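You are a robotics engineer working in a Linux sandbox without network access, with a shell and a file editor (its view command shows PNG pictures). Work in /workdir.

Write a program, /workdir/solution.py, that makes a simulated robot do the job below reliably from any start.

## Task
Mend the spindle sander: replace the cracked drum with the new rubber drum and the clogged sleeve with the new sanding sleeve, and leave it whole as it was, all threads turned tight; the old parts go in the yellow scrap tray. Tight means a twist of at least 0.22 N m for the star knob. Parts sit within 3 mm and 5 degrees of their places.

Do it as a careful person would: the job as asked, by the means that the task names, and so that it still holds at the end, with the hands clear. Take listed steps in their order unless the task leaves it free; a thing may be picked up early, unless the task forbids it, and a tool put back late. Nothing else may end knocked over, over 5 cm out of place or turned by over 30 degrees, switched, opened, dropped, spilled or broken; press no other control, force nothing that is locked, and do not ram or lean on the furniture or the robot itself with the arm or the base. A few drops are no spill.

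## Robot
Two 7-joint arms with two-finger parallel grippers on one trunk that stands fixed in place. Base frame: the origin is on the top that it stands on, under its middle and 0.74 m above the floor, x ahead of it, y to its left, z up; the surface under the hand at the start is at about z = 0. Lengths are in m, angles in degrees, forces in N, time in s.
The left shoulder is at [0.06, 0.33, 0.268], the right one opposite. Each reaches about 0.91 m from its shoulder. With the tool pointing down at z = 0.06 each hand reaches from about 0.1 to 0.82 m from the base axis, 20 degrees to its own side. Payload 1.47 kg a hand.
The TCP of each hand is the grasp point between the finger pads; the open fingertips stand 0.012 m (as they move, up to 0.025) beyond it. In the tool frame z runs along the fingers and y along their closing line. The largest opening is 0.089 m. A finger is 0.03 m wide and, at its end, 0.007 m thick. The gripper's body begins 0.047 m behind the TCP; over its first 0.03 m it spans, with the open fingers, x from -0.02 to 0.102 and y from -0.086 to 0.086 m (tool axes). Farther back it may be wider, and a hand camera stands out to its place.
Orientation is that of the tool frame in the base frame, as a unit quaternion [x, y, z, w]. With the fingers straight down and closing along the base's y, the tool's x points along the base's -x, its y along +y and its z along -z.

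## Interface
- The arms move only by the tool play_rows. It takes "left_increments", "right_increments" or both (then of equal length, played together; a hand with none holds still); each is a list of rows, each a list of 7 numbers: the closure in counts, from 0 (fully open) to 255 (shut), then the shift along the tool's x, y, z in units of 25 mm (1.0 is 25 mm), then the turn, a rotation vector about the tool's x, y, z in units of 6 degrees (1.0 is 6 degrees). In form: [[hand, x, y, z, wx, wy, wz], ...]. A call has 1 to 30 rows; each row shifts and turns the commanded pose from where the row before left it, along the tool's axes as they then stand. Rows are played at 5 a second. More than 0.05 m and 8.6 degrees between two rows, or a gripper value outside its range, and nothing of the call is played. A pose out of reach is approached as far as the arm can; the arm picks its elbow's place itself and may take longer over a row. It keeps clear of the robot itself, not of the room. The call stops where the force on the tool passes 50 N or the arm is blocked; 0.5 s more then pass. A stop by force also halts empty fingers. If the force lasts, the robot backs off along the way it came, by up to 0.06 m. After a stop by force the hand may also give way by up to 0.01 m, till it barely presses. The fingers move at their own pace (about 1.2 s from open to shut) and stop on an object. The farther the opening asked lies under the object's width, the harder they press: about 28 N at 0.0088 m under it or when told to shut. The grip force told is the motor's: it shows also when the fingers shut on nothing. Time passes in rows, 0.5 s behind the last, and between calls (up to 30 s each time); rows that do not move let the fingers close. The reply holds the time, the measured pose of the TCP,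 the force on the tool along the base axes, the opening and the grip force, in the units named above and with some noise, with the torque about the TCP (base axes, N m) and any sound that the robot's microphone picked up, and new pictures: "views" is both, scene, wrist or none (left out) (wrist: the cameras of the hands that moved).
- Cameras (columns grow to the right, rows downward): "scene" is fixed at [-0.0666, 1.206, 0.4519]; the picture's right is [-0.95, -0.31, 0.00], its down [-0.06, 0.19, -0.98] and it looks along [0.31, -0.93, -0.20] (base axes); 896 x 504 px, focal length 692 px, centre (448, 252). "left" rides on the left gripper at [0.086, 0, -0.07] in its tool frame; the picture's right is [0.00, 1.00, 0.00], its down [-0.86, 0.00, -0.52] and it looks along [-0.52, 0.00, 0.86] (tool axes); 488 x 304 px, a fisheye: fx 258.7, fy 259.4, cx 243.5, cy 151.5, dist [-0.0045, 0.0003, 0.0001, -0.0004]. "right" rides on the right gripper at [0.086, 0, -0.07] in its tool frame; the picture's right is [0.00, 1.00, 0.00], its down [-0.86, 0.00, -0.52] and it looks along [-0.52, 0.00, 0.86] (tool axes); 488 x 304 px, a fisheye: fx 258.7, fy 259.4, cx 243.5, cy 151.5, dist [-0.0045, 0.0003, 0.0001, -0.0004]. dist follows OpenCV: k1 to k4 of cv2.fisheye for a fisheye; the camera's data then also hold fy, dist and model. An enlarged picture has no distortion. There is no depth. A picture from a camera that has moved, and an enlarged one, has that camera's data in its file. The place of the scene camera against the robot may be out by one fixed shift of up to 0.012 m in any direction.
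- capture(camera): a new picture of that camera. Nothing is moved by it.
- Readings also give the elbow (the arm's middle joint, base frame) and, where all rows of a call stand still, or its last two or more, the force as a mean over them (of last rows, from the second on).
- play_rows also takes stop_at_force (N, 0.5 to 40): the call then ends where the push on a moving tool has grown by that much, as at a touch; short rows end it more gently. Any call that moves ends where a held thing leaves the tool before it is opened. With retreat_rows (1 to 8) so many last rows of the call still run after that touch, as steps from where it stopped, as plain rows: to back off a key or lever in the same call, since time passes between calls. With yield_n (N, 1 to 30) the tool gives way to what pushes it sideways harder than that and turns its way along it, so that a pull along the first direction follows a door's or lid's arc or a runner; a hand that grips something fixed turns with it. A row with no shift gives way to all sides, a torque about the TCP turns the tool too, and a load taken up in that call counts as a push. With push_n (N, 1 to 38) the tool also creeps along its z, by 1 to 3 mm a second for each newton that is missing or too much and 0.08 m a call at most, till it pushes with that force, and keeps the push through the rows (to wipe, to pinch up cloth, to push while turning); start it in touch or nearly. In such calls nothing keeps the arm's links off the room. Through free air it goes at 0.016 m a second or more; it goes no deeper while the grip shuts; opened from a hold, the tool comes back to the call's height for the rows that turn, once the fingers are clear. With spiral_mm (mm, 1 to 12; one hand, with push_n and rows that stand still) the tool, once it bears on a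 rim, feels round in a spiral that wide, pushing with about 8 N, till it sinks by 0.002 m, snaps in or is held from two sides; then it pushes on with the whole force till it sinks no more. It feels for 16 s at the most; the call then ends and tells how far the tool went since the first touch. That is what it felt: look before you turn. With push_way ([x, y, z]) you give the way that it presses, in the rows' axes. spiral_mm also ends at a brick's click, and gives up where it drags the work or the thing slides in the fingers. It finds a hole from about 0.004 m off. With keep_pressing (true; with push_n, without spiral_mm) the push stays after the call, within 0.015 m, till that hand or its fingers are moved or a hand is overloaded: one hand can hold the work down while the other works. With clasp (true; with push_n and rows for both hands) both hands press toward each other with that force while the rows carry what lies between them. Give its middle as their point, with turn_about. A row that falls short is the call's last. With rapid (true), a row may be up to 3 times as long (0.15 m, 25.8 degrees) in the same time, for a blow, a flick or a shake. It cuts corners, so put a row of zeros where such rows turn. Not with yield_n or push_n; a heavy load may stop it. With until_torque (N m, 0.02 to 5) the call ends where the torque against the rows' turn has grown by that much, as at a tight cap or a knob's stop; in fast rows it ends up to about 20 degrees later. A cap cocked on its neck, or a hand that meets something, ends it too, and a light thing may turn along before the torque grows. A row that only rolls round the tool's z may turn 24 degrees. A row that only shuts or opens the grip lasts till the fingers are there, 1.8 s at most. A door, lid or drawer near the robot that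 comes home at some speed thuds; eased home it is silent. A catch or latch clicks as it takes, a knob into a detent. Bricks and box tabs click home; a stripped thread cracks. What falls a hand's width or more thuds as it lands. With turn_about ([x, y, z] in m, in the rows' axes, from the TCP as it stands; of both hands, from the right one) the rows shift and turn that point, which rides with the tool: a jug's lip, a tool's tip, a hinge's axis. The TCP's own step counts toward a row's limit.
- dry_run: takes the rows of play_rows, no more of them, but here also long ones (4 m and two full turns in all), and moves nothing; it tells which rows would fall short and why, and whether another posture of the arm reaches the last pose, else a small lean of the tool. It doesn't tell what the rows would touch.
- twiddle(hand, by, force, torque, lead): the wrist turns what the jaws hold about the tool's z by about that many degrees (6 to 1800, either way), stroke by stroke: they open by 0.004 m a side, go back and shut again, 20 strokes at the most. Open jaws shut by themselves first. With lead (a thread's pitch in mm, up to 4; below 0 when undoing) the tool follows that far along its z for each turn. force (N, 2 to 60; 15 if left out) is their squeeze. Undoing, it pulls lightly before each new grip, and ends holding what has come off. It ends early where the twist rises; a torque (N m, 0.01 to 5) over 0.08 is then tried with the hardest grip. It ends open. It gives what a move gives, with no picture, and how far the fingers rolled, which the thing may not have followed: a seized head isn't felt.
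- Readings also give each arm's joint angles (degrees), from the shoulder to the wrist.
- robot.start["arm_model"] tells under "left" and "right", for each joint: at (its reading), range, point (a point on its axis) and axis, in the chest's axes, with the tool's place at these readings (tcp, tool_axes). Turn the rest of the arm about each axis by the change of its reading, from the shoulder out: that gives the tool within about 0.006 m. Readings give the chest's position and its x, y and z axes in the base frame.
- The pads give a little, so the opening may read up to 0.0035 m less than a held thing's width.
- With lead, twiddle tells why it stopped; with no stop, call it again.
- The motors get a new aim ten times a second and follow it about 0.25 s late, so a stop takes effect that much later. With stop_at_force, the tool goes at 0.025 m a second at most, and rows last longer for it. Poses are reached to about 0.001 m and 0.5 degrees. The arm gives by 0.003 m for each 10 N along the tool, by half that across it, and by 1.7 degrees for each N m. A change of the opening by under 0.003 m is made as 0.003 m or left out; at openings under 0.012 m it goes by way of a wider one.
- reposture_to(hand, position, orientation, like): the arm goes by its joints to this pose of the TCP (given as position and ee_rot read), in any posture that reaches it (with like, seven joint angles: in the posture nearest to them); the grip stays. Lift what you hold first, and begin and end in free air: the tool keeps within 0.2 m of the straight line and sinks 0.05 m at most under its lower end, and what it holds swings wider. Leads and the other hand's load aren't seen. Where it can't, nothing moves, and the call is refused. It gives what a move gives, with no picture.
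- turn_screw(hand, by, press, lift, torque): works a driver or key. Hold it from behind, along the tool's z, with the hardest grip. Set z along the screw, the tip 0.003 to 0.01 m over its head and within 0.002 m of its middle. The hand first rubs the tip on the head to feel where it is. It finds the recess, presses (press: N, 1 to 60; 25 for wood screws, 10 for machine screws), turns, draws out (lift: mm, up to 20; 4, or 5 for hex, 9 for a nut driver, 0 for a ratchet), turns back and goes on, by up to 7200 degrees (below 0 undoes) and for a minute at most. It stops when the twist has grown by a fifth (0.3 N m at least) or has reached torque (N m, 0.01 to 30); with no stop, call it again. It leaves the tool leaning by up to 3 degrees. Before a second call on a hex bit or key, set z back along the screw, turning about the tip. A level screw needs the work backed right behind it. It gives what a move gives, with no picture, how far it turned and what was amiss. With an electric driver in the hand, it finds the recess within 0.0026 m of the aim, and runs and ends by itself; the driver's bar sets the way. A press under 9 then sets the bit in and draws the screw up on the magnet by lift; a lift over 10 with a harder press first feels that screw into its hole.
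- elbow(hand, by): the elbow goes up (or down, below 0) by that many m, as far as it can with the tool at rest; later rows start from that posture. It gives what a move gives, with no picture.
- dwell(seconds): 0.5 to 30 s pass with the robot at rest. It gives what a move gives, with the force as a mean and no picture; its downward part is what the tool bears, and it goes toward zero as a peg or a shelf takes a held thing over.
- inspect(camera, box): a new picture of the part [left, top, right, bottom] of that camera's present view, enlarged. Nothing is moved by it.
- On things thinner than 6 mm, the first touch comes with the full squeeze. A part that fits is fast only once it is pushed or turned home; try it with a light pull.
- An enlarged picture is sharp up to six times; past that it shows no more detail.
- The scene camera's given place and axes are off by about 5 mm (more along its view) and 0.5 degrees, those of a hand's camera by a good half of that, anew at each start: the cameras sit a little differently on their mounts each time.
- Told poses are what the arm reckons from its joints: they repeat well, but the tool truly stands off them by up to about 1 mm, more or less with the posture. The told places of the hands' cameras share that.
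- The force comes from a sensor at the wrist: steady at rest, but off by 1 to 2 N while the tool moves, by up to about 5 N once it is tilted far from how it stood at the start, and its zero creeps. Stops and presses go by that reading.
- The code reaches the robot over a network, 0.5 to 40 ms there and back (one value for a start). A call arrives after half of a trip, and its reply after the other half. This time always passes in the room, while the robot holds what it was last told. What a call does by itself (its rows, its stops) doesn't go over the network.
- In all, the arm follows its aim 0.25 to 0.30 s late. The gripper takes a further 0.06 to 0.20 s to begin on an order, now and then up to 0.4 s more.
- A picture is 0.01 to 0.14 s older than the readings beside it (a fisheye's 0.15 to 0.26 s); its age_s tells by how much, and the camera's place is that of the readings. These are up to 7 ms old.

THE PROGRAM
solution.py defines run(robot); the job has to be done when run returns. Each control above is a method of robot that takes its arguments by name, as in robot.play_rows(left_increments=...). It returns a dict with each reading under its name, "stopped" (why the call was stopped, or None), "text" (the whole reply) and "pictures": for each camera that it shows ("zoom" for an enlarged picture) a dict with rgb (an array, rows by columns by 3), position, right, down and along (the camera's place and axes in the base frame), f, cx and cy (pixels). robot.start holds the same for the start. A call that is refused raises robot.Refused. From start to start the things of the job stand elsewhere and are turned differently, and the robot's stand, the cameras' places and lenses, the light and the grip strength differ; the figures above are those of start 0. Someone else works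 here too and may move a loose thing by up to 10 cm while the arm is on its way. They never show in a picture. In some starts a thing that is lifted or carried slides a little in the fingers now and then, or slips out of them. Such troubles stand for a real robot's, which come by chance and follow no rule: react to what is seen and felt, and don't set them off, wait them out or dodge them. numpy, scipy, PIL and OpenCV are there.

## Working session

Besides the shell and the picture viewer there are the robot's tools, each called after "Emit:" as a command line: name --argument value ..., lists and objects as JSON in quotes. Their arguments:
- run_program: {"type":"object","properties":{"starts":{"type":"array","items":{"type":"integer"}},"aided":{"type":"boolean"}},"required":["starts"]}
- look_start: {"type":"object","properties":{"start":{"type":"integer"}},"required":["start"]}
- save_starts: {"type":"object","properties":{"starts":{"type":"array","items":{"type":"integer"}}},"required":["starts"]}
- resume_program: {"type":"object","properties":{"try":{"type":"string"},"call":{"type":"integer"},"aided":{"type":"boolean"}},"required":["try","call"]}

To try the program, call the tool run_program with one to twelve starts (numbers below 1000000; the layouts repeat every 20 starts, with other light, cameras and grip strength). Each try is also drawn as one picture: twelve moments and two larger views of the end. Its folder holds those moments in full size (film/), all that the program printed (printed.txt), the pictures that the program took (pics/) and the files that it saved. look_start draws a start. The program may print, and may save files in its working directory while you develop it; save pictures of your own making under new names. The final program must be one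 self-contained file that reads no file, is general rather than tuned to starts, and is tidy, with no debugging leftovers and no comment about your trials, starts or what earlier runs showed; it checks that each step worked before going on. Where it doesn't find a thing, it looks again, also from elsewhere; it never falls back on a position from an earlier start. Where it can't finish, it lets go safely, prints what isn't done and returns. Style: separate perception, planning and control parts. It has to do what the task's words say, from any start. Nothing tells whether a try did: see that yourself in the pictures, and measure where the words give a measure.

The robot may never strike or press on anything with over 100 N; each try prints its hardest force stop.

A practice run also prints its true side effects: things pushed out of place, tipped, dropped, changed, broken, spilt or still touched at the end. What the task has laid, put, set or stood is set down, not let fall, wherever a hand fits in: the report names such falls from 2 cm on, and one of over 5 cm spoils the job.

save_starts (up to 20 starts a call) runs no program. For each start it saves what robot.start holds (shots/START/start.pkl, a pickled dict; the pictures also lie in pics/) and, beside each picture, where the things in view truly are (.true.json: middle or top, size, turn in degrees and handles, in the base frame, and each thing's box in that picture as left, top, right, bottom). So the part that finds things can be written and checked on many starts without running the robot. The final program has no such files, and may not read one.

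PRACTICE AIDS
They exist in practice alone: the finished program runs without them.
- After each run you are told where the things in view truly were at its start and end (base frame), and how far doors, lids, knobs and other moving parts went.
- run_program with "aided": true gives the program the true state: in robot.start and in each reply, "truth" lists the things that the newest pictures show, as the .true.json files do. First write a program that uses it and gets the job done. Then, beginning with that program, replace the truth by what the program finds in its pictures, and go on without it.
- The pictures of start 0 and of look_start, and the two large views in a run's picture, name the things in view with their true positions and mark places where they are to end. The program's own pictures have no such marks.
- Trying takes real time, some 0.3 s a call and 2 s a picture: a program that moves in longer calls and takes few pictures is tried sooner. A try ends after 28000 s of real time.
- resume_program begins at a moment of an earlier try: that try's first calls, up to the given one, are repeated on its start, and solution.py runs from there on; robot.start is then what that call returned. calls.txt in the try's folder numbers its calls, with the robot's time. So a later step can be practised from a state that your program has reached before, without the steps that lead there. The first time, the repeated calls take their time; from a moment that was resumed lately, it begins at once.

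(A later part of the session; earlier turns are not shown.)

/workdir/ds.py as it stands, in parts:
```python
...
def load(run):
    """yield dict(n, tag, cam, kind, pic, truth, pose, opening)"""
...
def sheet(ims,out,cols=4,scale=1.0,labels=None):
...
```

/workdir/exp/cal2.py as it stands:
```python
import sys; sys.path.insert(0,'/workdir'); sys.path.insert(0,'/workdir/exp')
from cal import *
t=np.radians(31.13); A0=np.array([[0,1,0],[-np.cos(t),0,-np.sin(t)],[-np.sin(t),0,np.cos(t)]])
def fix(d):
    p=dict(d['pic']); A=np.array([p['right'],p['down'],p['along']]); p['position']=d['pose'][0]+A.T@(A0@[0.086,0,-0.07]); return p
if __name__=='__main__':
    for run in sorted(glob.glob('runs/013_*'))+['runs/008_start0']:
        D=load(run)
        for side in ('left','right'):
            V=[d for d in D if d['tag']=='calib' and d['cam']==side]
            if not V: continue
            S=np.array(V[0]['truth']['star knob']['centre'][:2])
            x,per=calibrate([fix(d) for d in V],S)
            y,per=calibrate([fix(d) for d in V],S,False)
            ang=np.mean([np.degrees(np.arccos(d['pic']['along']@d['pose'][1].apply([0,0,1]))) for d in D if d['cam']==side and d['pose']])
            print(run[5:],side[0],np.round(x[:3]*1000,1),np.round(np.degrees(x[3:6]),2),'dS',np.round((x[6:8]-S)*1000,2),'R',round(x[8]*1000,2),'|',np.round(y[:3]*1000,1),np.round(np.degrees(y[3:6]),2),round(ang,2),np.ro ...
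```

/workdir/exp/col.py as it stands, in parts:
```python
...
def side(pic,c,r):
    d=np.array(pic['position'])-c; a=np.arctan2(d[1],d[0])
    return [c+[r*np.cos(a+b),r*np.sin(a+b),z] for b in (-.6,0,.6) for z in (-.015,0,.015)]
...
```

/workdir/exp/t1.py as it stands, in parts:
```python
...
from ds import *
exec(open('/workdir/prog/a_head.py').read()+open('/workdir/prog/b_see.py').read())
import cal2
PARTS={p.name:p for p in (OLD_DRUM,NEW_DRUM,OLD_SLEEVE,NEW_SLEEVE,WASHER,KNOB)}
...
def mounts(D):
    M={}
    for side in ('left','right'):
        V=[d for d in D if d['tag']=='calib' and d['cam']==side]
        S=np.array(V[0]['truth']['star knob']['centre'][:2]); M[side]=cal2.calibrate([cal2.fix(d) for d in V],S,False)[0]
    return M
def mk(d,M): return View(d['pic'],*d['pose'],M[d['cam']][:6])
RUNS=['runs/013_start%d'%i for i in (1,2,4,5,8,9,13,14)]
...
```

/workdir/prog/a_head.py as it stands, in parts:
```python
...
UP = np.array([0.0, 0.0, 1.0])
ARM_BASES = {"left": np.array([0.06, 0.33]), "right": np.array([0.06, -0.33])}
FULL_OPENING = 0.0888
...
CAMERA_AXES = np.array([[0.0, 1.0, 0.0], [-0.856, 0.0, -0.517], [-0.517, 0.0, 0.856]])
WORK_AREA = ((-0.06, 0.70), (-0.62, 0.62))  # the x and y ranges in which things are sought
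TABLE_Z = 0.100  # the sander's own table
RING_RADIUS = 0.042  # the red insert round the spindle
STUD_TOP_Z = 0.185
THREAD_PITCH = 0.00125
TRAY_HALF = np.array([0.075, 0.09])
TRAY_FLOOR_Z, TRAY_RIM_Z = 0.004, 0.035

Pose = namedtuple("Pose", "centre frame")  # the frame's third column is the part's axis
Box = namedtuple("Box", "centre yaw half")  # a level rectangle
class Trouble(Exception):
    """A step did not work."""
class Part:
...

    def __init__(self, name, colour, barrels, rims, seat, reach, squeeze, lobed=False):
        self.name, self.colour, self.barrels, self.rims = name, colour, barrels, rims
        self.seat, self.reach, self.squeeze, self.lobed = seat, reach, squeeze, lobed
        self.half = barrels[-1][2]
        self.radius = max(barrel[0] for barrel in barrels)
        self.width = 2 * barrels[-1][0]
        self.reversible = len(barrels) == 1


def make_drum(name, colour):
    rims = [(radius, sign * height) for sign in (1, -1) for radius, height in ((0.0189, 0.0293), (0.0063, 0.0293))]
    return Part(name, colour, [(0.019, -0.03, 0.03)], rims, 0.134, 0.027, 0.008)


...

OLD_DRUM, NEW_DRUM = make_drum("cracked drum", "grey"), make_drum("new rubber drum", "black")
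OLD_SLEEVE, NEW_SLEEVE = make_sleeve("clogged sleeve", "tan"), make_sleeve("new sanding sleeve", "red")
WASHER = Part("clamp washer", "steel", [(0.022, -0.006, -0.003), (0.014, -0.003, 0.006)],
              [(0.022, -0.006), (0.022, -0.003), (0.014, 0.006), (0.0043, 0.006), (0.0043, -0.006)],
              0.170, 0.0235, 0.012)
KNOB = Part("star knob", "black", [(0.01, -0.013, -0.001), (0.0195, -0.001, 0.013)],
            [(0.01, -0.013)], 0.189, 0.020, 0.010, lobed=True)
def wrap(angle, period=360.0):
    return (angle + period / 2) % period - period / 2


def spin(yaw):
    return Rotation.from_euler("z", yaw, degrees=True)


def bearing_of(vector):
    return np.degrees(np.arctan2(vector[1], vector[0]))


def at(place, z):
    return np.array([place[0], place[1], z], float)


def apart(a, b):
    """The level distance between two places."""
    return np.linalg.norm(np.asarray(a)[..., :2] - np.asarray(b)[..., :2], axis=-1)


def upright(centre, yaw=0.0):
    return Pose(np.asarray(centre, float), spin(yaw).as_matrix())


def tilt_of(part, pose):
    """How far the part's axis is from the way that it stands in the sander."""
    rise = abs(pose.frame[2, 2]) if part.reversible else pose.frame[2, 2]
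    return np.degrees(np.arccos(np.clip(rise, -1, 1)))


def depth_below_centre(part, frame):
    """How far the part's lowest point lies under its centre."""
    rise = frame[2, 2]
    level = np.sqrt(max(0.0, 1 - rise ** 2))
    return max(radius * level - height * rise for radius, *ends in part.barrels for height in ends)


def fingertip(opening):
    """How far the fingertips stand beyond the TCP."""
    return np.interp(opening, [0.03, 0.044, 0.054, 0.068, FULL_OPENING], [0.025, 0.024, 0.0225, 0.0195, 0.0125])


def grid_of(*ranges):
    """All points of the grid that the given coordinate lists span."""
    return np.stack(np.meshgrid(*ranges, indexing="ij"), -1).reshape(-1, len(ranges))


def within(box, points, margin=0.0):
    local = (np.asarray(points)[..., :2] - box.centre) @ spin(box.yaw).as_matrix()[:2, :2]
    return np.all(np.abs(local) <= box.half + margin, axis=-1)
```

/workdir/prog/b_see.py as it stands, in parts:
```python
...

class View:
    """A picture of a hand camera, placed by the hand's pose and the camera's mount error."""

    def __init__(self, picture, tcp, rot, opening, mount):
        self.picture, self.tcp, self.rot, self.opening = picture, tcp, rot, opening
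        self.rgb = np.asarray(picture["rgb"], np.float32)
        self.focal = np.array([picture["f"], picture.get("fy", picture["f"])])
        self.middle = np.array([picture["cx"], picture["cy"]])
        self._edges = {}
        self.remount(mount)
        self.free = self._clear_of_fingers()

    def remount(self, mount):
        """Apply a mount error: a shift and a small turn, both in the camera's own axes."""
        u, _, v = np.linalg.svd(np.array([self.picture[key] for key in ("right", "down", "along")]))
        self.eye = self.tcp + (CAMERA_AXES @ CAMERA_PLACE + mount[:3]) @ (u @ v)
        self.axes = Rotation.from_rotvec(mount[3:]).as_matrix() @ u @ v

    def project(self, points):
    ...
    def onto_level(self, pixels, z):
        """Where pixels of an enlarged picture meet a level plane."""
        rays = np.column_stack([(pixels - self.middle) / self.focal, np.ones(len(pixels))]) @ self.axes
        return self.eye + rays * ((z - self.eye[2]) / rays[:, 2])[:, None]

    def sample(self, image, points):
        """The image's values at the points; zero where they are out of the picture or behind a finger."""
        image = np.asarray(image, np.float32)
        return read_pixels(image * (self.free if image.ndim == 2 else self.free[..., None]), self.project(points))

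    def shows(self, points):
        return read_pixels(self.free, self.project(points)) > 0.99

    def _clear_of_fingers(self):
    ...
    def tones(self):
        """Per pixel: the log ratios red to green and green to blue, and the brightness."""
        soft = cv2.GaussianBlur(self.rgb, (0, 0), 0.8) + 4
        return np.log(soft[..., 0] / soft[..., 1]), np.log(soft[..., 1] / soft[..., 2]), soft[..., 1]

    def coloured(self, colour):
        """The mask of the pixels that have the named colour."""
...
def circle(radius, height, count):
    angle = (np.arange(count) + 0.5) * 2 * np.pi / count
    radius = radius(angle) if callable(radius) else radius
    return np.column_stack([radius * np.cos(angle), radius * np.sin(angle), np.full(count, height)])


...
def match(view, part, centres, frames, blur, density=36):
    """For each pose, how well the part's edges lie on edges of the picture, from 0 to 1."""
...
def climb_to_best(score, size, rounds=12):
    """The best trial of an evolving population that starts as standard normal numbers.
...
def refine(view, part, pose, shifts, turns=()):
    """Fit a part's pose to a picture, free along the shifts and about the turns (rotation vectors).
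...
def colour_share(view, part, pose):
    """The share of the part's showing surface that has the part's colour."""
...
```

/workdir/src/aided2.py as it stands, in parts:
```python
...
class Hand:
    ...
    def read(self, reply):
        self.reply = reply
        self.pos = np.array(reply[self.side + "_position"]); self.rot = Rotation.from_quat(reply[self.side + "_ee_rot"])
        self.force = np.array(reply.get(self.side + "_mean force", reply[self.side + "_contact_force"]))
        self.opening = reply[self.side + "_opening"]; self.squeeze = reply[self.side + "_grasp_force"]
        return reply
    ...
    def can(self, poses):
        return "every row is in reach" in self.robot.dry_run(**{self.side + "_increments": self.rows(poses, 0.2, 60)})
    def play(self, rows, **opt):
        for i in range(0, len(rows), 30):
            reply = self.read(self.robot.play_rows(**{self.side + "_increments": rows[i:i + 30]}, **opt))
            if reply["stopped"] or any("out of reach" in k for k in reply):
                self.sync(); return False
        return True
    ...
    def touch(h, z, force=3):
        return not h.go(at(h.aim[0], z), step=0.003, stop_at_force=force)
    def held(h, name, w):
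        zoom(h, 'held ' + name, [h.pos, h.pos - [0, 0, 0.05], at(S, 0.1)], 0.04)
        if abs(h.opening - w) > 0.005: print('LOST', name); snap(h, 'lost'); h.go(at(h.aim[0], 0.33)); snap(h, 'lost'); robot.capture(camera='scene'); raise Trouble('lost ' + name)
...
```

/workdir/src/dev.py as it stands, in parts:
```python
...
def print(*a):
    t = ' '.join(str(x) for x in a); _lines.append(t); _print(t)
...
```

```bash
cd /workdir; python3 - <<'E'
a=open('prog/a_head.py').read()
a=a.replace('''    def __init__(self, name, colour, barrels, rims, seat, reach, squeeze, lobed=False):
        self.name, self.colour, self.barrels, self.rims = name, colour, barrels, rims
        self.seat, self.reach, self.squeeze, self.lobed = seat, reach, squeeze, lobed
''','''    def __init__(self, name, colour, barrels, rims, seat, reach, squeeze, lobed=False, soft=False):
        self.name, self.colour, self.barrels, self.rims = name, colour, barrels, rims
        self.seat, self.reach, self.squeeze, self.lobed, self.soft = seat, reach, squeeze, lobed, soft
''')
a=a.replace("def make_drum(name, colour):","def make_drum(name, colour, soft=False):").replace("0.134, 0.027, 0.008)","0.134, 0.027, 0.008, soft=soft)").replace('make_drum("new rubber drum", "black")','make_drum("new rubber drum", "black", soft=True)')
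a=a.replace("TABLE_Z = 0.100  # the sander's own table\n","TABLE_Z = 0.100  # the sander's own table\nTABLE_HALF = np.array([0.095, 0.115])\n")
open('prog/a_head.py','w').write(a)
b=open('prog/b_see.py').read()
b=b.replace('''        self.free = self._clear_of_fingers()
''','''        self.free = self._clear_of_fingers()
''')
b+='''def refine_resting(view, part, pose, off):
    """Fit a part that rests on a level surface and may be about `off` from the given place."""
    standing = abs(pose.frame[2, 2]) > 0.98
    turns = [] if standing and not part.lobed else [8 * UP]
    return refine(view, part, pose, off * np.eye(3)[:2], turns)


def refine_held(view, part, pose):
    """Fit a part between the pads: it can slide along them and swivel, but not leave their middle."""
    x, y, z = view.rot.as_matrix().T
    loss = max(0.0, 1 - view.opening / part.width) if part.soft else 0.0
    squash = np.eye(3) - loss * np.outer(y, y) + 0.2 * loss * np.outer(x, x)
    start = Pose(pose.centre, squash @ pose.frame)
    roll = [2 * pose.frame[:, 2]] if part.lobed else []
    fitted, quality = refine(view, part, start, [0.0015 * x, 0.0004 * y], roll)
    slid, slid_quality = refine(view, part, start, [0.005 * x, 0.005 * z, 0.0004 * y], [6 * y] + roll)
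    if slid_quality > quality + 0.06 or np.linalg.norm(fitted.centre - pose.centre) > 0.002:
        fitted, quality = slid, slid_quality
    u, _, v = np.linalg.svd(fitted.frame)
    return Pose(fitted.centre, u @ v), quality


def resting_frames(part, fallen):
    """The ways in which a part rests on a level surface: as it stands in the sander, or fallen."""
    rolls = range(0, 60, 15) if part.lobed else [0]
    if not fallen:
        angles = [(roll, 0, 0) for roll in rolls]
    elif part.reversible:
        angles = [(yaw, 90, 0) for yaw in range(0, 180, 15)]
    else:
        angles = [(roll, 180, 0) for roll in rolls]
        if part.lobed:
            angles += [(yaw, tilt, 30) for yaw in range(0, 360, 15) for tilt in (52, 90)]
    return Rotation.from_euler("ZYZ", angles, degrees=True).as_matrix()


def suggest_poses(view, part, supports, fallen):
    """The likeliest resting poses of a part in a wide picture, best first.

    supports: points of the surfaces that it may rest on.
    """
    window = int(view.focal[0] * 2 * part.radius / np.linalg.norm(supports - view.eye, axis=1).min()) + 1
    share = cv2.blur(view.coloured(part.colour).astype(np.float32), (window, window))
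    supports = supports[view.sample(share, supports + part.half * UP) > 0.05]
    found = []
    for frame in resting_frames(part, fallen):
        centres = supports + depth_below_centre(part, frame) * UP
        for batch in np.array_split(centres, len(centres) // 4000 + 1):
            if len(batch):
                scores = match(view, part, batch, np.broadcast_to(frame, (len(batch), 3, 3)), 0.8 * (1 + (window > 40)), 18)
                found += [(scores[i], Pose(batch[i], frame)) for i in np.argsort(-scores)[:25]]
    distinct = []
    for _, pose in sorted(found, key=lambda item: -item[0]):
        if len(distinct) < 12 and not any(np.linalg.norm(pose.centre - other.centre) < 0.012 and
                                          abs(pose.frame[:, 2] @ other.frame[:, 2]) > 0.8 for other in distinct):
            distinct.append(pose)
    fits = [refine_resting(view, part, pose, 0.002) for pose in distinct]
    fits = [(pose, quality) for pose, quality in fits if quality > 0.3 and colour_share(view, part, pose) > 0.35]
    return sorted(fits, key=lambda fit: -fit[1])


def level_grid(step, z):
    """Points of a level plane over the work area, as an array of x by y by 3."""
    xs, ys = (np.arange(low, high, step) for low, high in WORK_AREA)
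    return grid_of(xs, ys, [z]).reshape(len(xs), len(ys), 3)


def find_ring(views):
    """The middle of the red ring on the sander's grey table, or None."""
    step = 0.003
    points = level_grid(step, TABLE_Z)
    radius = np.hypot(*np.mgrid[-24:25, -24:25]) * step

    def share(layer, inner, outer):
        band = ((radius >= inner) & (radius < outer)).astype(np.float32)
        return cv2.filter2D(layer, -1, band / band.sum(), borderType=cv2.BORDER_CONSTANT)

    votes = np.zeros(points.shape[:2])
    for view in views:
        red, grey = (view.sample(view.coloured(colour), points) for colour in ("red", "table"))
        likeness = (share(red, 0.027, 0.04) - share(red, 0, 0.016)) * share(grey, 0.047, 0.07)
        votes += np.where(likeness > 0.2, likeness, 0)
    best = np.unravel_index(votes.argmax(), votes.shape)
    return points[best][:2] if votes[best] > 0.4 else None


def ring_edge(view, middle):
    """Pixels on the outer edge of the red ring, in an enlarged picture."""
    radii = RING_RADIUS + np.arange(-0.012, 0.012, 0.0001)
    spokes = at(middle, TABLE_Z) + circle(1.0, 0.0, 120)[:, None] * radii[:, None]
    soft = cv2.GaussianBlur(view.rgb, (0, 0), 1.0)
    tint, red = view.sample(soft[..., 0] - soft[..., 1], spokes), view.sample(view.coloured("red"), spokes)
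    grey = view.sample(view.coloured("table"), spokes)
    fall = np.maximum(-np.gradient(tint, axis=1), 0) ** 2
    pixels = []
    for k, j in enumerate((tint[:, :-8] - tint[:, 8:]).argmax(1) + 4):
        if 15 <= j < len(radii) - 15 and red[k, j - 15] > 0.9 and grey[k, j + 15] > 0.9:
            near = slice(j - 10, j + 11)
            pixels.append(np.average(view.project(spokes[k, near]), 0, fall[k, near] + 1e-9))
    return np.reshape(pixels, (-1, 2))


def calibrate_on_ring(views, middle):
    """From pictures of the ring with the hand turned, find the camera's mount error and the ring's middle.

    Returns them with the scatter of the ring's edge about its circle, or None if the ring hardly shows.
    """
    edges = [ring_edge(view, middle) for view in views]
    if min(len(edge) for edge in edges) < 35:
        return None
    usual = np.array([0.0025, 0.0025, 0.005] + [np.radians(0.3)] * 3)

    def misses(guess):
        for view in views:
            view.remount(guess[:6])
        return np.concatenate([apart(view.onto_level(edge, TABLE_Z), guess[6:]) - RING_RADIUS
                               for view, edge in zip(views, edges)])

    fit = least_squares(lambda guess: np.r_[misses(guess) / 0.001, guess[:6] / usual], np.r_[np.zeros(6), middle],
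                        x_scale=1e-3, loss="soft_l1")
    return fit.x[:6], fit.x[6:], np.median(np.abs(misses(fit.x)))


def fit_box(views, colour, z, guess, off, turn):
    """Fit a level rectangle of one colour at height z. Returns it and its match."""
    along = np.linspace(-0.85, 0.85, 12)
    sides = [(np.array(normal), np.abs(normal[::-1])) for normal in ((1, 0), (-1, 0), (0, 1), (0, -1))]
    inside, outside = (np.array([(normal + k * way) * guess.half + normal * sign * gap for normal, way in sides
                                 for k in along for gap in (0.002, 0.006, 0.014)]) for sign in (-1, 1))
    masks = [view.coloured(colour).astype(np.float32) for view in views]

    def score(trials, _):
        angle = np.radians(guess.yaw + turn * trials[:, 2:])
        centres, total, counted = guess.centre + off * trials[:, :2], 0.0, 0.0
        for band, sign in ((inside, 1), (outside, -1)):
            x = centres[:, :1] + np.cos(angle) * band[:, 0] - np.sin(angle) * band[:, 1]
            y = centres[:, 1:] + np.sin(angle) * band[:, 0] + np.cos(angle) * band[:, 1]
            points = np.stack([x, y, np.full_like(x, z)], -1)
            for view, mask in zip(views, masks):
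                total = total + sign * view.sample(mask, points).mean(1)
        return total

    best, quality = climb_to_best(score, 3)
    return Box(guess.centre + off * best[:2], guess.yaw + turn * best[2], guess.half), quality


def find_table(views, spindle):
    return fit_box(views, "table", TABLE_Z, Box(spindle, 0.0, TABLE_HALF), 0.008, 50.0)[0]


def find_tray(views):
    """The rim of the yellow tray, or None."""
    step = 0.004
    points = level_grid(step, TRAY_RIM_Z)
    yellow = sum(view.sample(view.coloured("yellow"), points) for view in views)
    share = cv2.blur(yellow, (int(0.13 / step),) * 2)
    best = np.unravel_index(share.argmax(), share.shape)
    if share[best] < 0.4:
        return None
    tray, quality = fit_box(views, "yellow", TRAY_RIM_Z, Box(points[best][:2], 0.0, TRAY_HALF), 0.015, 50.0)
    return tray if quality > 0.4 else None


def bench_mask(view):
    """The pixels that show the bare brown bench."""
    redness, warmth, light = view.tones()
    brown = (redness > 0.1) & (redness < 0.4) & (warmth > 0.12) & (warmth < 0.48) & (light > 25)
    if brown.mean() < 0.03:
        return np.zeros(brown.shape, np.float32)
    usual = [np.median(layer[brown]) for layer in (redness, warmth, light)]
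    bench = (np.abs(redness - usual[0]) < 0.1) & (np.abs(warmth - usual[1]) < 0.13) & (light > 0.3 * usual[2])
    return cv2.erode(cv2.medianBlur(bench.astype(np.uint8), 3), np.ones((3, 3), np.uint8)).astype(np.float32)


class Relief:
    """How high things may stand over each place: whatever is seen in front of bare bench is free."""

    STEP, LEVELS = 0.01, np.arange(0.0, 0.31, 0.02)

    def __init__(self):
        self.points = level_grid(self.STEP, 0.0)
        self.heights = np.full(self.points.shape[:2], self.LEVELS[-1], np.float32)

    def carve(self, view):
        mask = bench_mask(view)
        for z in self.LEVELS[self.LEVELS < view.eye[2] - 0.03]:
            free = view.sample(mask, self.points + z * UP) > 0.9
            self.heights[free] = np.minimum(self.heights[free], z)

    def height(self, points):
        cells = np.rint((points[..., :2] - self.points[0, 0, :2]) / self.STEP).astype(int)
        cells = np.clip(cells, 0, np.array(self.heights.shape) - 1)
        return self.heights[cells[..., 0], cells[..., 1]]


'''
open('prog/b_see.py','w').write(b)
E
cat > exp/t6.py <<'E'
from t1 import *
ims=[]
for run in RUNS:
    D=load(run); Z={s:np.zeros(8) for s in ('left','right')}
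    W=[mk(d,Z) for d in D if d['tag'] in ('','survey') and d['kind']!='scene']
    T=[d for d in D if d['tag']=='calib'][0]['truth']; S0=np.array(T['star knob']['centre'][:2])
    t0=time.time(); S=find_ring(W); tb=find_table(W,S); tr=find_tray(W); t1=time.time()
    rel=Relief(); [rel.carve(v) for v in W]; t2=time.time()
    print(run[-7:],'ring',np.round(1000*(S-S0),1),'table',np.round(1000*(tb.centre-S0),1),round(wrap(tb.yaw,180),1),'tray',np.round(1000*(tr.centre-S0-[0.005,-0.255]),1),round(wrap(tr.yaw,180),1),round(t1-t0,1),round(t2-t1,1))
    for side in Z:
        m,c,e=calibrate_on_ring([mk(d,Z) for d in D if d['tag']=='calib' and d['cam']==side],S); print('    ',side,np.round(m[:3]*1e3,1),np.round(1000*(c-S0),2),round(e*1e3,3),end='')
    print()
    sup=level_grid(0.004,0).reshape(-1,3); sup=sup[~within(tb,sup)]
    for part in (NEW_DRUM,NEW_SLEEVE):
        o=[]
        for v in W:
            t0=time.time(); f=suggest_poses(v,part,sup,False)
            o.append(' '.join('%d:%.2f'%(1000*apart(p.centre,T[part.name]['centre']),q) for p,q in f[:3])+' (%.1fs)'%(time.time()-t0))
        print('    ',part.name[4:10],' | '.join(o))
    im=cv2.applyColorMap((rel.heights[::-1,::-1]*800).astype(np.uint8),cv2.COLORMAP_JET)[:,:,::-1]; ims.append(cv2.resize(im,None,fx=4,fy=4,interpolation=0))
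sheet(ims,'pics/m.png',3,1)
E
python3 exp/t6.py
```

```text
_start1 ring [-1.  2.] table [-2.1  2.5] -1.2 tray [ 0.6 -2.3] 0.3 0.6 0.1
     left [ 1.4 -2.8 -0.7] [0.65 0.45] 0.058     right [0.9 0.7 1.2] [-0.11  0.18] 0.061
     rubber 2:0.60 (0.4s) | 183:0.45 (0.6s) | 3:0.71 (0.2s) | 3:0.70 3:0.70 168:0.48 (0.5s) | 2:0.69 3:0.65 (0.5s)
     sandin 2:0.71 6:0.63 (0.5s) | 3:0.66 556:0.35 (0.7s) | 3:0.72 3:0.69 (0.4s) | 3:0.62 (0.5s) | 2:0.63 368:0.46 313:0.33 (0.3s)
_start2 ring [-1.  2.] table [-5.   2.9] -0.3 tray [3.1 2.9] 0.3 0.6 0.1
     left [-0.3 -2.8 -2.9] [-0.57  0.2 ] 0.055     right [-0.9  0.4 -6.7] [-0.79  0.13] 0.123
     rubber 4:0.68 (0.3s) | 6:0.64 5:0.63 417:0.35 (0.7s) | 3:0.67 340:0.39 336:0.36 (0.6s) | 7:0.63 392:0.41 400:0.39 (0.9s) | 6:0.64 319:0.42 (0.4s)
     sandin 5:0.64 527:0.40 (0.5s) | 473:0.33 (0.8s) | 0:0.64 (0.5s) | 7:0.58 (0.2s) | 5:0.57 540:0.36 (0.3s)
_start4 ring [-1.  0.] table [1.7 0.1] -0.1 tray [2.4 5.1] 0.5 0.6 0.1
     left [-0.3  0.4  2.2] [0.15 0.29] 0.173     right [-0.1  3.7  4. ] [ 0.21 -0.28] 0.069
     rubber 6:0.69 (0.8s) | 5:0.64 333:0.36 (0.5s) | 8:0.71 5:0.62 269:0.38 (1.1s) | 4:0.67 6:0.62 (1.1s) | 4:0.69 (0.4s)
     sandin 5:0.66 412:0.39 (0.6s) | 6:0.59 8:0.53 396:0.40 (0.8s) | 9:0.70 7:0.67 20:0.38 (0.4s) | 3:0.63 (0.4s) | 5:0.65 415:0.37 514:0.35 (0.6s)
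_start5 ring [2. 1.] table [-4.7  4. ] 0.1 tray [3.2 6.9] 0.4 0.5 0.1
     left [-0.2 -0.2 -6.6] [0.24 0.17] 0.151     right [-0.4 -1.4  0. ] [0.02 0.93] 0.241
     rubber 2:0.55 471:0.40 422:0.35 (1.1s) | 1:0.58 833:0.35 832:0.35 (1.1s) | 4:0.68 9:0.49 (0.5s) | 0:0.60 361:0.39 335:0.37 (1.1s) | 2:0.67 8:0.41 440:0.41 (0.6s)
     sandin 510:0.32 541:0.32 (0.7s) | 483:0.35 537:0.34 (0.8s) | 2:0.68 1:0.66 (0.5s) | 2:0.58 (0.5s) | 1:0.62 541:0.40 529:0.33 (0.6s)
_start8 ring [ 2. -1.] table [-3.3  1.4] 0.3 tray [ 3.1 -2. ] -0.5 0.6 0.1
     left [ 2.3 -0.6  2.1] [-0.52  0.79] 0.089     right [ 0.6  0.4 -3.4] [ 0.84 -0.19] 0.147
     rubber 4:0.71 4:0.71 (0.5s) | 492:0.35 (0.7s) | 5:0.69 411:0.41 (0.5s) | 2:0.66 431:0.34 (0.5s) | 0:0.63 2:0.60 (0.5s)
     sandin 4:0.70 8:0.64 500:0.39 (0.6s) | 434:0.33 (0.8s) | 5:0.70 (0.5s) | 2:0.63 2:0.63 (0.3s) | 0:0.60 500:0.40 (0.4s)
_start9 ring [-1.  2.] table [-1.9  0.6] -0.6 tray [4.8 6.4] -0.6 0.6 0.1
     left [ 1.8  1.8 -0.4] [-0.31  0.03] 0.11     right [-0.6 -1.3 -4.3] [-0.54  0.65] 0.077
     rubber 573:0.38 503:0.34 (0.6s) |  (0.5s) | 4:0.69 1:0.63 (0.3s) | 8:0.73 10:0.72 7:0.64 (1.1s) | 4:0.48 578:0.40 510:0.36 (0.7s)
     sandin 5:0.60 500:0.34 (0.4s) | 465:0.38 (0.6s) | 6:0.62 (0.4s) | 7:0.64 (0.7s) | 7:0.64 491:0.40 491:0.40 (0.5s)
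start13 ring [1. 6.] table [-2.5  7. ] -0.3 tray [1.4 0.5] -1.6 0.6 0.1
     left [3.8 1.7 0.4] [-0.11 -0.29] 0.053     right [ 3.1  0.1 -0.3] [-0.07  0.14] 0.049
     rubber 415:0.41 (0.8s) | 404:0.35 626:0.35 608:0.31 (1.1s) | 6:0.71 6:0.59 10:0.53 (1.0s) | 4:0.61 6:0.48 264:0.31 (0.9s) | 4:0.66 6:0.62 (0.4s)
     sandin 455:0.37 (0.5s) | 6:0.55 (0.5s) | 6:0.70 3:0.66 (0.7s) | 6:0.51 2:0.48 (0.2s) | 5:0.55 5:0.55 282:0.33 (0.5s)
start14 ring [3. 5.] table [2.2 1.9] -0.1 tray [0.3 1.8] 0.3 0.5 0.0
     left [ 4.1 -2.2  6.5] [ 0.25 -0.25] 0.064     right [1.3 1.4 7.3] [-0.17 -0.39] 0.099
     rubber 330:0.35 338:0.33 (1.1s) | 549:0.47 552:0.45 464:0.37 (1.0s) | 8:0.76 9:0.72 9:0.59 (1.0s) | 6:0.71 6:0.63 652:0.42 (1.1s) | 4:0.73 4:0.73 (1.1s)
     sandin 358:0.34 (0.5s) | 10:0.59 7:0.55 316:0.39 (0.5s) | 8:0.72 (0.5s) | 7:0.63 5:0.56 327:0.31 (0.5s) | 5:0.62 384:0.36 (0.5s)
```

View /workdir/pics/m.png

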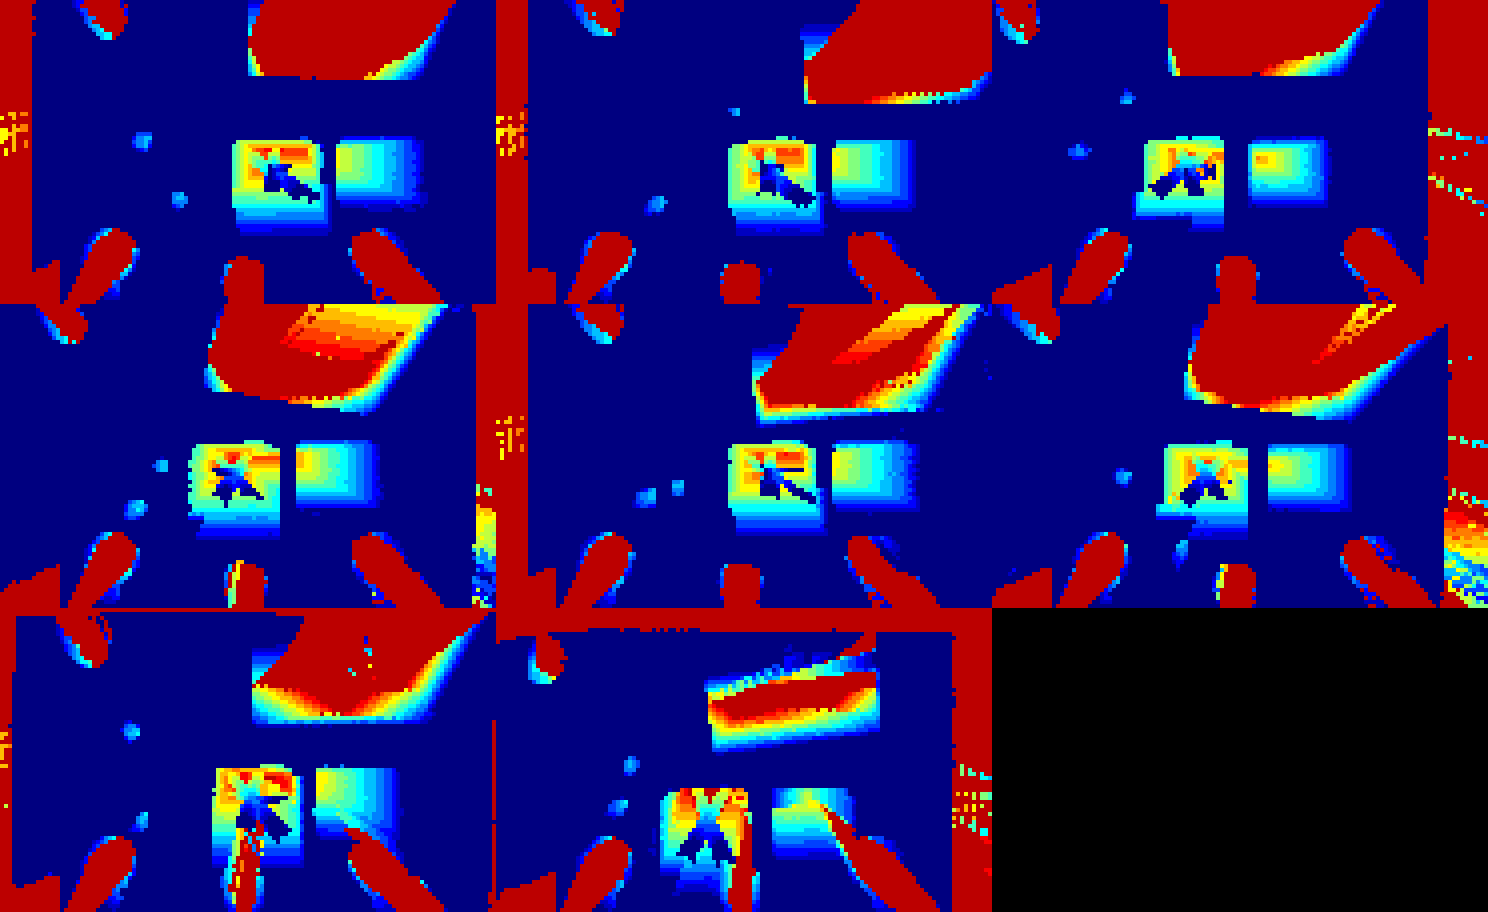

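```bash
cd /workdir; for r in 009_start0 010_start0 011_start10 012_start10; do echo == $r; grep -h -i "until_torque\|twiddle" runs/$r/log.txt runs/$r/printed.txt 2>/dev/null | cut -c1-330 | sed 's/J\[[^]]*\]//' | tail -12; done | head -50
```

```text
== 009_start0
== 010_start0
  #84 r play_ro {'until_torque': 0.1} t217 p[0.2659, 0.0288, 0.2114] yaw120 F[4.2, -2.6, 0.1] M[-0.13, -0.06, 0.0] o0.0392 g28   
  #89 r play_ro {'until_torque': 0.1} t227 p[0.2656, 0.0286, 0.2107] yaw120 F[4.1, -1.9, 0.1] M[0.0, -0.08, 0.02] o0.0392 g28   
  #94 r play_ro {'until_torque': 0.1} t236 p[0.2658, 0.0286, 0.2097] yaw120 F[4.4, -1.9, 0.1] M[0.02, -0.04, 0.02] o0.0397 g28   
  #99 r play_ro {'until_torque': 0.1} t247 p[0.2657, 0.0287, 0.2094] yaw120 F[3.0, -2.8, 0.5] M[0.01, 0.03, 0.03] o0.0397 g27   
  #104 r play_ro {'until_torque': 0.1} t257 p[0.2658, 0.0285, 0.208] yaw120 F[4.7, -2.1, 0.1] M[0.01, -0.07, 0.03] o0.0397 g28   
  #109 r play_ro {'until_torque': 0.1} t267 p[0.2657, 0.0289, 0.2076] yaw121 F[1.1, 0.2, 0.1] M[-0.04, 0.04, -0.1] o0.0397 g28  stopped in row 10 (right hand): the torque grew by the amount asked; the commanded pose is now the measured on 
  #110 r twiddle {'by': 90, 'force': 30, 'torque': 0.25, 'lead': 1.25} t280 p[0.2654, 0.0289, 0.2075] yaw103 F[0.1, -0.1, 0.0] M[0.02, 0.03, 0.0] o0.0579 g0  the twist at the wrist rose to the torque asked for {'fingers rolled': 9.0, 'strokes': 2}
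  #111 r twiddle {'by': 90, 'force': 30, 'torque': 0.35, 'lead': 1.25} t301 p[0.2652, 0.0294, 0.208] yaw156 F[0.2, 0.0, 0.1] M[0.01, 0.04, 0.01] o0.0579 g0  the twist at the wrist rose to the torque asked for {'fingers rolled': 1.0, 'strokes': 2}
  #112 r twiddle {'by': 90, 'force': 30, 'torque': 0.5, 'lead': 1.25} t314 p[0.2651, 0.0295, 0.2079] yaw149 F[0.0, -0.2, 0.1] M[0.02, 0.01, 0.0] o0.0579 g0  the twist at the wrist rose to the torque asked for {'fingers rolled': 1.0, 'strokes': 2}
  #113 r twiddle {'by': 90, 'force': 30, 'torque': 0.7, 'lead': 1.25} t327 p[0.2647, 0.0301, 0.2078] yaw139 F[0.1, 0.1, 0.2] M[-0.02, 0.01, 0.0] o0.0579 g0  the twist at the wrist rose to the torque asked for {'fingers rolled': 0.0, 'strokes': 2}
  #114 r twiddle {'by': 90, 'force': 30, 'torque': 1.0, 'lead': 1.25} t363 p[0.2657, 0.0295, 0.2072] yaw125 F[0.0, 0.0, 0.2] M[-0.01, 0.0, -0.01] o0.0584 g0   {'fingers rolled': 90.0, 'strokes': 4}
  #115 r twiddle {'by': 90, 'force': 30, 'torque': 1.5, 'lead': 1.25} t380 p[0.2654, 0.0298, 0.2073] yaw97 F[0.0, -0.1, 0.1] M[0.0, 0.01, 0.0] o0.0589 g0   {'fingers rolled': 90.0, 'strokes': 2}
== 011_start10
== 012_start10
```

```bash
cd /workdir/prog; sed -i 's/TABLE_HALF = np.array(\[0.095, 0.115\])/TABLE_HALF = np.array([0.09, 0.115])/' a_head.py
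cat > c_plan.py <<'E'
# ======================================================================================
# Planning
# ======================================================================================

Held = namedtuple("Held", "part pose")  # the pose is in the tool frame
Stance = namedtuple("Stance", "tcp rot")

SPARE = 0.02  # kept under the hand and its load on the way
MAX_TWIST = 135.0  # of the wrist, either way from its middle


def downward(yaw, lean=0.0):
    """The tool pointing down with its fingers level; a positive lean raises the camera's side."""
    return spin(yaw) * Rotation.from_euler("y", 180.0 + lean, degrees=True)


def yaw_of(rot):
    return bearing_of(rot.apply([0, 1, 0])) - 90.0


def lean_of(rot):
    x, _, z = rot.as_matrix()[2]
    return np.degrees(np.arctan2(x, -z))


def easy_yaw(side, place):
    """The tool's yaw at which the wrist is in the middle of its range."""
    return bearing_of(np.asarray(place)[:2] - ARM_BASES[side]) + 180.0


def twist_of(side, stance):
    return wrap(yaw_of(stance.rot) - easy_yaw(side, stance.tcp))


def into_tool(pose, stance):
    return Pose(stance.rot.inv().apply(pose.centre - stance.tcp), stance.rot.inv().as_matrix() @ pose.frame)


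def out_of_tool(pose, stance):
    return Pose(stance.tcp + stance.rot.apply(pose.centre), stance.rot.as_matrix() @ pose.frame)


def righting_lean(held):
    """The tool's lean at which the held part stands as it does in the sander."""
    axis = held.pose.frame[:, 2]
    if held.part.reversible and axis[2] > 0:
        axis = -axis
    return np.degrees(np.arctan2(axis[0], -axis[2]))


def stance_over(held, rot, place, foot_z):
    """The stance that has the held part over a place, with its lowest point at a height."""
    depth = depth_below_centre(held.part, rot.as_matrix() @ held.pose.frame)
    return Stance(at(place, foot_z + depth) - rot.apply(held.pose.centre), rot)


def raised(stance, by):
    return Stance(stance.tcp + by * UP, stance.rot)


def grasp_width(part, pose):
    """The washer is taken by its hub, unless that lies underneath."""
    return 2 * part.radius if tilt_of(part, pose) > 120 else part.width


def open_width(part, pose):
    return grasp_width(part, pose) + 0.022


def finger_points(opening):
    gap, tip = opening / 2, fingertip(opening)
    rows = [(gap, tip), (gap + 0.009, tip), (gap + 0.018, tip - 0.025), (gap + 0.035, tip - 0.05)]
    return np.array([(x, side * y, z) for x in (-0.016, 0, 0.016) for side in (1, -1) for y, z in rows])


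BODY_POINTS = np.vstack([grid_of(np.linspace(-0.025, 0.11, 10), np.linspace(-0.088, 0.088, 13), [-0.047]),
                         grid_of([0.0, 0.06, 0.12], [-0.09, 0.0, 0.09], [-0.1])] +
                        [circle(0.06, -back, 10) for back in (0.1, 0.17, 0.24, 0.31)])


class Scene:
    """What is known of the workplace."""

    def __init__(self):
        self.relief = Relief()
        self.spindle = self.table = self.tray = None
        self.poses = {}  # of the parts that are at rest and whose place is known

    def on_spindle(self, pose):
        return apart(pose.centre, self.spindle) < 0.008 and pose.centre[2] > TABLE_Z + 0.025

    def in_tray(self, pose):
        return within(self.tray, pose.centre, -0.015) and pose.centre[2] < TRAY_RIM_Z + 0.005

    def is_seated(self, part, pose):
        return (apart(pose.centre, self.spindle) < 0.0025 and abs(pose.centre[2] - part.seat) < 0.002
                and tilt_of(part, pose) < 4)

    def floor(self, points):
        """The height of the surface that a part would rest on."""
        return np.where(within(self.table, points), TABLE_Z, np.where(within(self.tray, points), TRAY_FLOOR_Z, 0.0))

    def supports(self, step):
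        points = level_grid(step, 0.0).reshape(-1, 3)
        points[:, 2] = self.floor(points)
        return points[apart(points, self.spindle) > 0.015]

    def skyline(self, points, ignoring=None):
        """The height of whatever stands at the points, leaving out one part."""
        height = self.relief.height(points)
        if ignoring in self.poses:
            height = np.where(apart(points, self.poses[ignoring].centre) < 0.06, 0.0, height)
        for box, top in ((self.table, TABLE_Z), (self.tray, TRAY_RIM_Z)):
            height = np.where(within(box, points, 0.04), np.minimum(height, top), height)
        height = np.where(within(self.tray, points, 0.005), TRAY_RIM_Z, height)
        height = np.where(within(self.tray, points, -0.012), TRAY_FLOOR_Z, height)
        height = np.where(within(self.table, points, 0.008), TABLE_Z, height)
        height = np.where(apart(points, self.spindle) < 0.016, STUD_TOP_Z, height)
        for part, pose in self.poses.items():
            if part is not ignoring:
                spread = part.radius if tilt_of(part, pose) < 10 else np.hypot(part.radius, part.half)
                top = pose.centre[2] + depth_below_centre(part, -pose.frame)
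                height = np.where(apart(points, pose.centre) < spread + 0.008, np.maximum(height, top), height)
        return height

    def room_under(self, stance, tool_points, ignoring=None):
        points = stance.tcp + stance.rot.apply(tool_points)
        return (points[:, 2] - self.skyline(points, ignoring)).min()

    def clearance(self, stance, opening, ignoring=None):
        """The room that a stance leaves; fingertips are allowed right down to the surface."""
        return min(self.room_under(stance, BODY_POINTS, ignoring),
                   self.room_under(stance, finger_points(opening), ignoring) + SPARE, SPARE)

    def route(self, side, start, goal, opening, held=None):
        """Stances that lead up, round the arm's base, as low as is safe, and down to the goal."""
        points = [BODY_POINTS, finger_points(opening)]
        if held:
            rims = np.vstack([circle(radius * k, height, 12) for radius, *ends in held.part.barrels
                              for height in ends for k in (0.3, 1.0)])
            points.append(held.pose.centre + rims @ held.pose.frame.T)
        base = ARM_BASES[side]
        ends = np.array([[apart(s.tcp, base), bearing_of(s.tcp[:2] - base), twist_of(side, s), lean_of(s.rot)]
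                         for s in (start, goal)])
        way = []
        for radius, bearing, twist, lean in np.linspace(*ends, 61):
            tcp = at(base, 0.0) + spin(bearing).apply([radius, 0, 0])
            way.append(Stance(tcp, downward(bearing + 180.0 + twist, lean)))
        needed = SPARE - min(self.room_under(stance, np.vstack(points)) for stance in way)
        height = max(needed, goal.tcp[2])
        legs = int(np.clip(np.ceil(abs(ends[1, 1] - ends[0, 1]) / 25), 1, 6))
        heights = np.linspace(max(height, start.tcp[2]), height, legs + 1)
        return [raised(stance, z) for stance, z in zip(way[::60 // legs], heights)] + [goal]

    def ranked(self, side, options, opening, ignoring=None):
        """The stances that leave room, best first. options: (stance, extra cost)."""
        rated = []
        for stance, cost in options:
            twist = abs(twist_of(side, stance))
            room = self.clearance(stance, opening, ignoring) if twist < MAX_TWIST else -1.0
            if room > 0:
                rated.append((cost + twist / 40 + abs(lean_of(stance.rot)) / 4 + 500 * (SPARE - room), stance))
        return [stance for _, stance in sorted(rated, key=lambda item: item[0])]

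    def grasp(self, part, pose, rot):
        """The stance in which a tool so turned takes the part."""
        if tilt_of(part, pose) < 25 and abs(lean_of(rot)) < 25:
            return Stance(pose.centre + part.reach * UP, rot)
        _, low, high = max(part.barrels)
        middle = pose.centre + pose.frame[:, 2] * (low + high) / 2
        corners = rot.apply([[x, 0, fingertip(grasp_width(part, pose))] for x in (-0.015, 0.015)])
        sunk = self.floor(pose.centre) + 0.002 - middle[2] - corners[:, 2].min()
        way = rot.apply([0, 0, 1])
        return Stance(middle + way * max(sunk, 0.0) / way[2], rot)

    def grasps(self, side, part):
        """Stances to take a part in. One that has fallen is taken so that the wrist can right it."""
        pose, options = self.poses[part], []
        tilt, axis = tilt_of(part, pose), pose.frame[:, 2]
        if 25 < tilt < 155:
            yaws = bearing_of(axis) + np.array([0, 180])
        elif part.lobed:
            yaws = bearing_of(pose.frame[:, 0]) + np.arange(0, 360, 60)
        else:
            yaws = easy_yaw(side, pose.centre) + np.arange(0, 360, 15)
        leans = range(-30, 61, 10) if tilt > 25 else (0, -10, -20) if part.reversible else (0, -8)
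        for yaw in yaws:
            for lean in leans:
                stance = self.grasp(part, pose, downward(yaw, lean))
                later = abs(righting_lean(Held(part, into_tool(pose, stance))))
                options.append((stance, max(later - 25, 0) / 2))
        return self.ranked(side, options, open_width(part, pose), part)

    def set_downs(self, side, held, box, floor_z):
        """Stances that stand the held part on a free spot of a box, as upright as the wrist allows."""
        margin = held.part.radius + (0.008 if box is self.table else 0.022)
        local = grid_of(*(np.linspace(margin - half, half - margin, 5) for half in box.half), [0.0])
        lean, options = np.clip(righting_lean(held), -55, 60), []
        for spot in box.centre + spin(box.yaw).apply(local)[:, :2]:
            others = [apart(spot, pose.centre) for pose in self.poses.values()] + [apart(spot, self.spindle)]
            if min(others) > 0.062:
                cost = 30 * max(0.1 - min(others), 0) + 40 * max(0.27 - apart(spot, ARM_BASES[side]), 0)
                for yaw in easy_yaw(side, spot) + np.arange(0, 360, 30):
                    options.append((stance_over(held, downward(yaw, lean), spot, floor_z), cost))
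        return self.ranked(side, options, held.part.width + 0.018)

    def fittings(self, side, held):
        """Stances that hold the part upright just over the stud."""
        rots = [downward(easy_yaw(side, self.spindle) + twist, righting_lean(held)) for twist in (0, 30, -30, 60, -60)]
        return [stance_over(held, rot, self.spindle, STUD_TOP_Z + 0.008) for rot in rots]


def parking(side):
    """Where an idle hand waits, out of the other's way."""
    tcp = at(ARM_BASES[side] + [0.205, 0.26 if side == "left" else -0.26], 0.42)
    return Stance(tcp, downward(easy_yaw(side, tcp)))


def lookouts(side):
    """Stances from which a hand's camera sees its half of the bench."""
    sign = 1 if side == "left" else -1
    posts = [((0.37, 0.10), 180), ((0.30, 0.12), 60), ((0.38, 0.36), 180), ((0.28, 0.45), 100), ((0.25, 0.0), 170)]
    return [Stance(np.array([x, sign * y, 0.43]), downward(sign * yaw)) for (x, y), yaw in posts]


E
cat > d_ctl.py <<'E'
# ======================================================================================
# Control
# ======================================================================================

class Hand:
    """One arm with its gripper and camera."""

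    def __init__(self, robot, side):
        self.robot, self.side = robot, side
        self.mount = np.zeros(6)  # the camera's mount error
        self.spindle = None  # the spindle's place by this arm's own reckoning, once it is calibrated
        self.held = None
        self._read(robot.start)
        self.aim = self.stance  # the commanded stance, from which rows go on
        self.asked = min(self.opening, FULL_OPENING)

    def _read(self, reply):
        def reading(name):
            return reply[self.side + "_" + name]

        self.stance = Stance(np.array(reading("position")), Rotation.from_quat(reading("ee_rot")))
        self.opening, self.squeeze, self.moment = reading("opening"), reading("grasp_force"), np.array(reading("moment"))
        return reply

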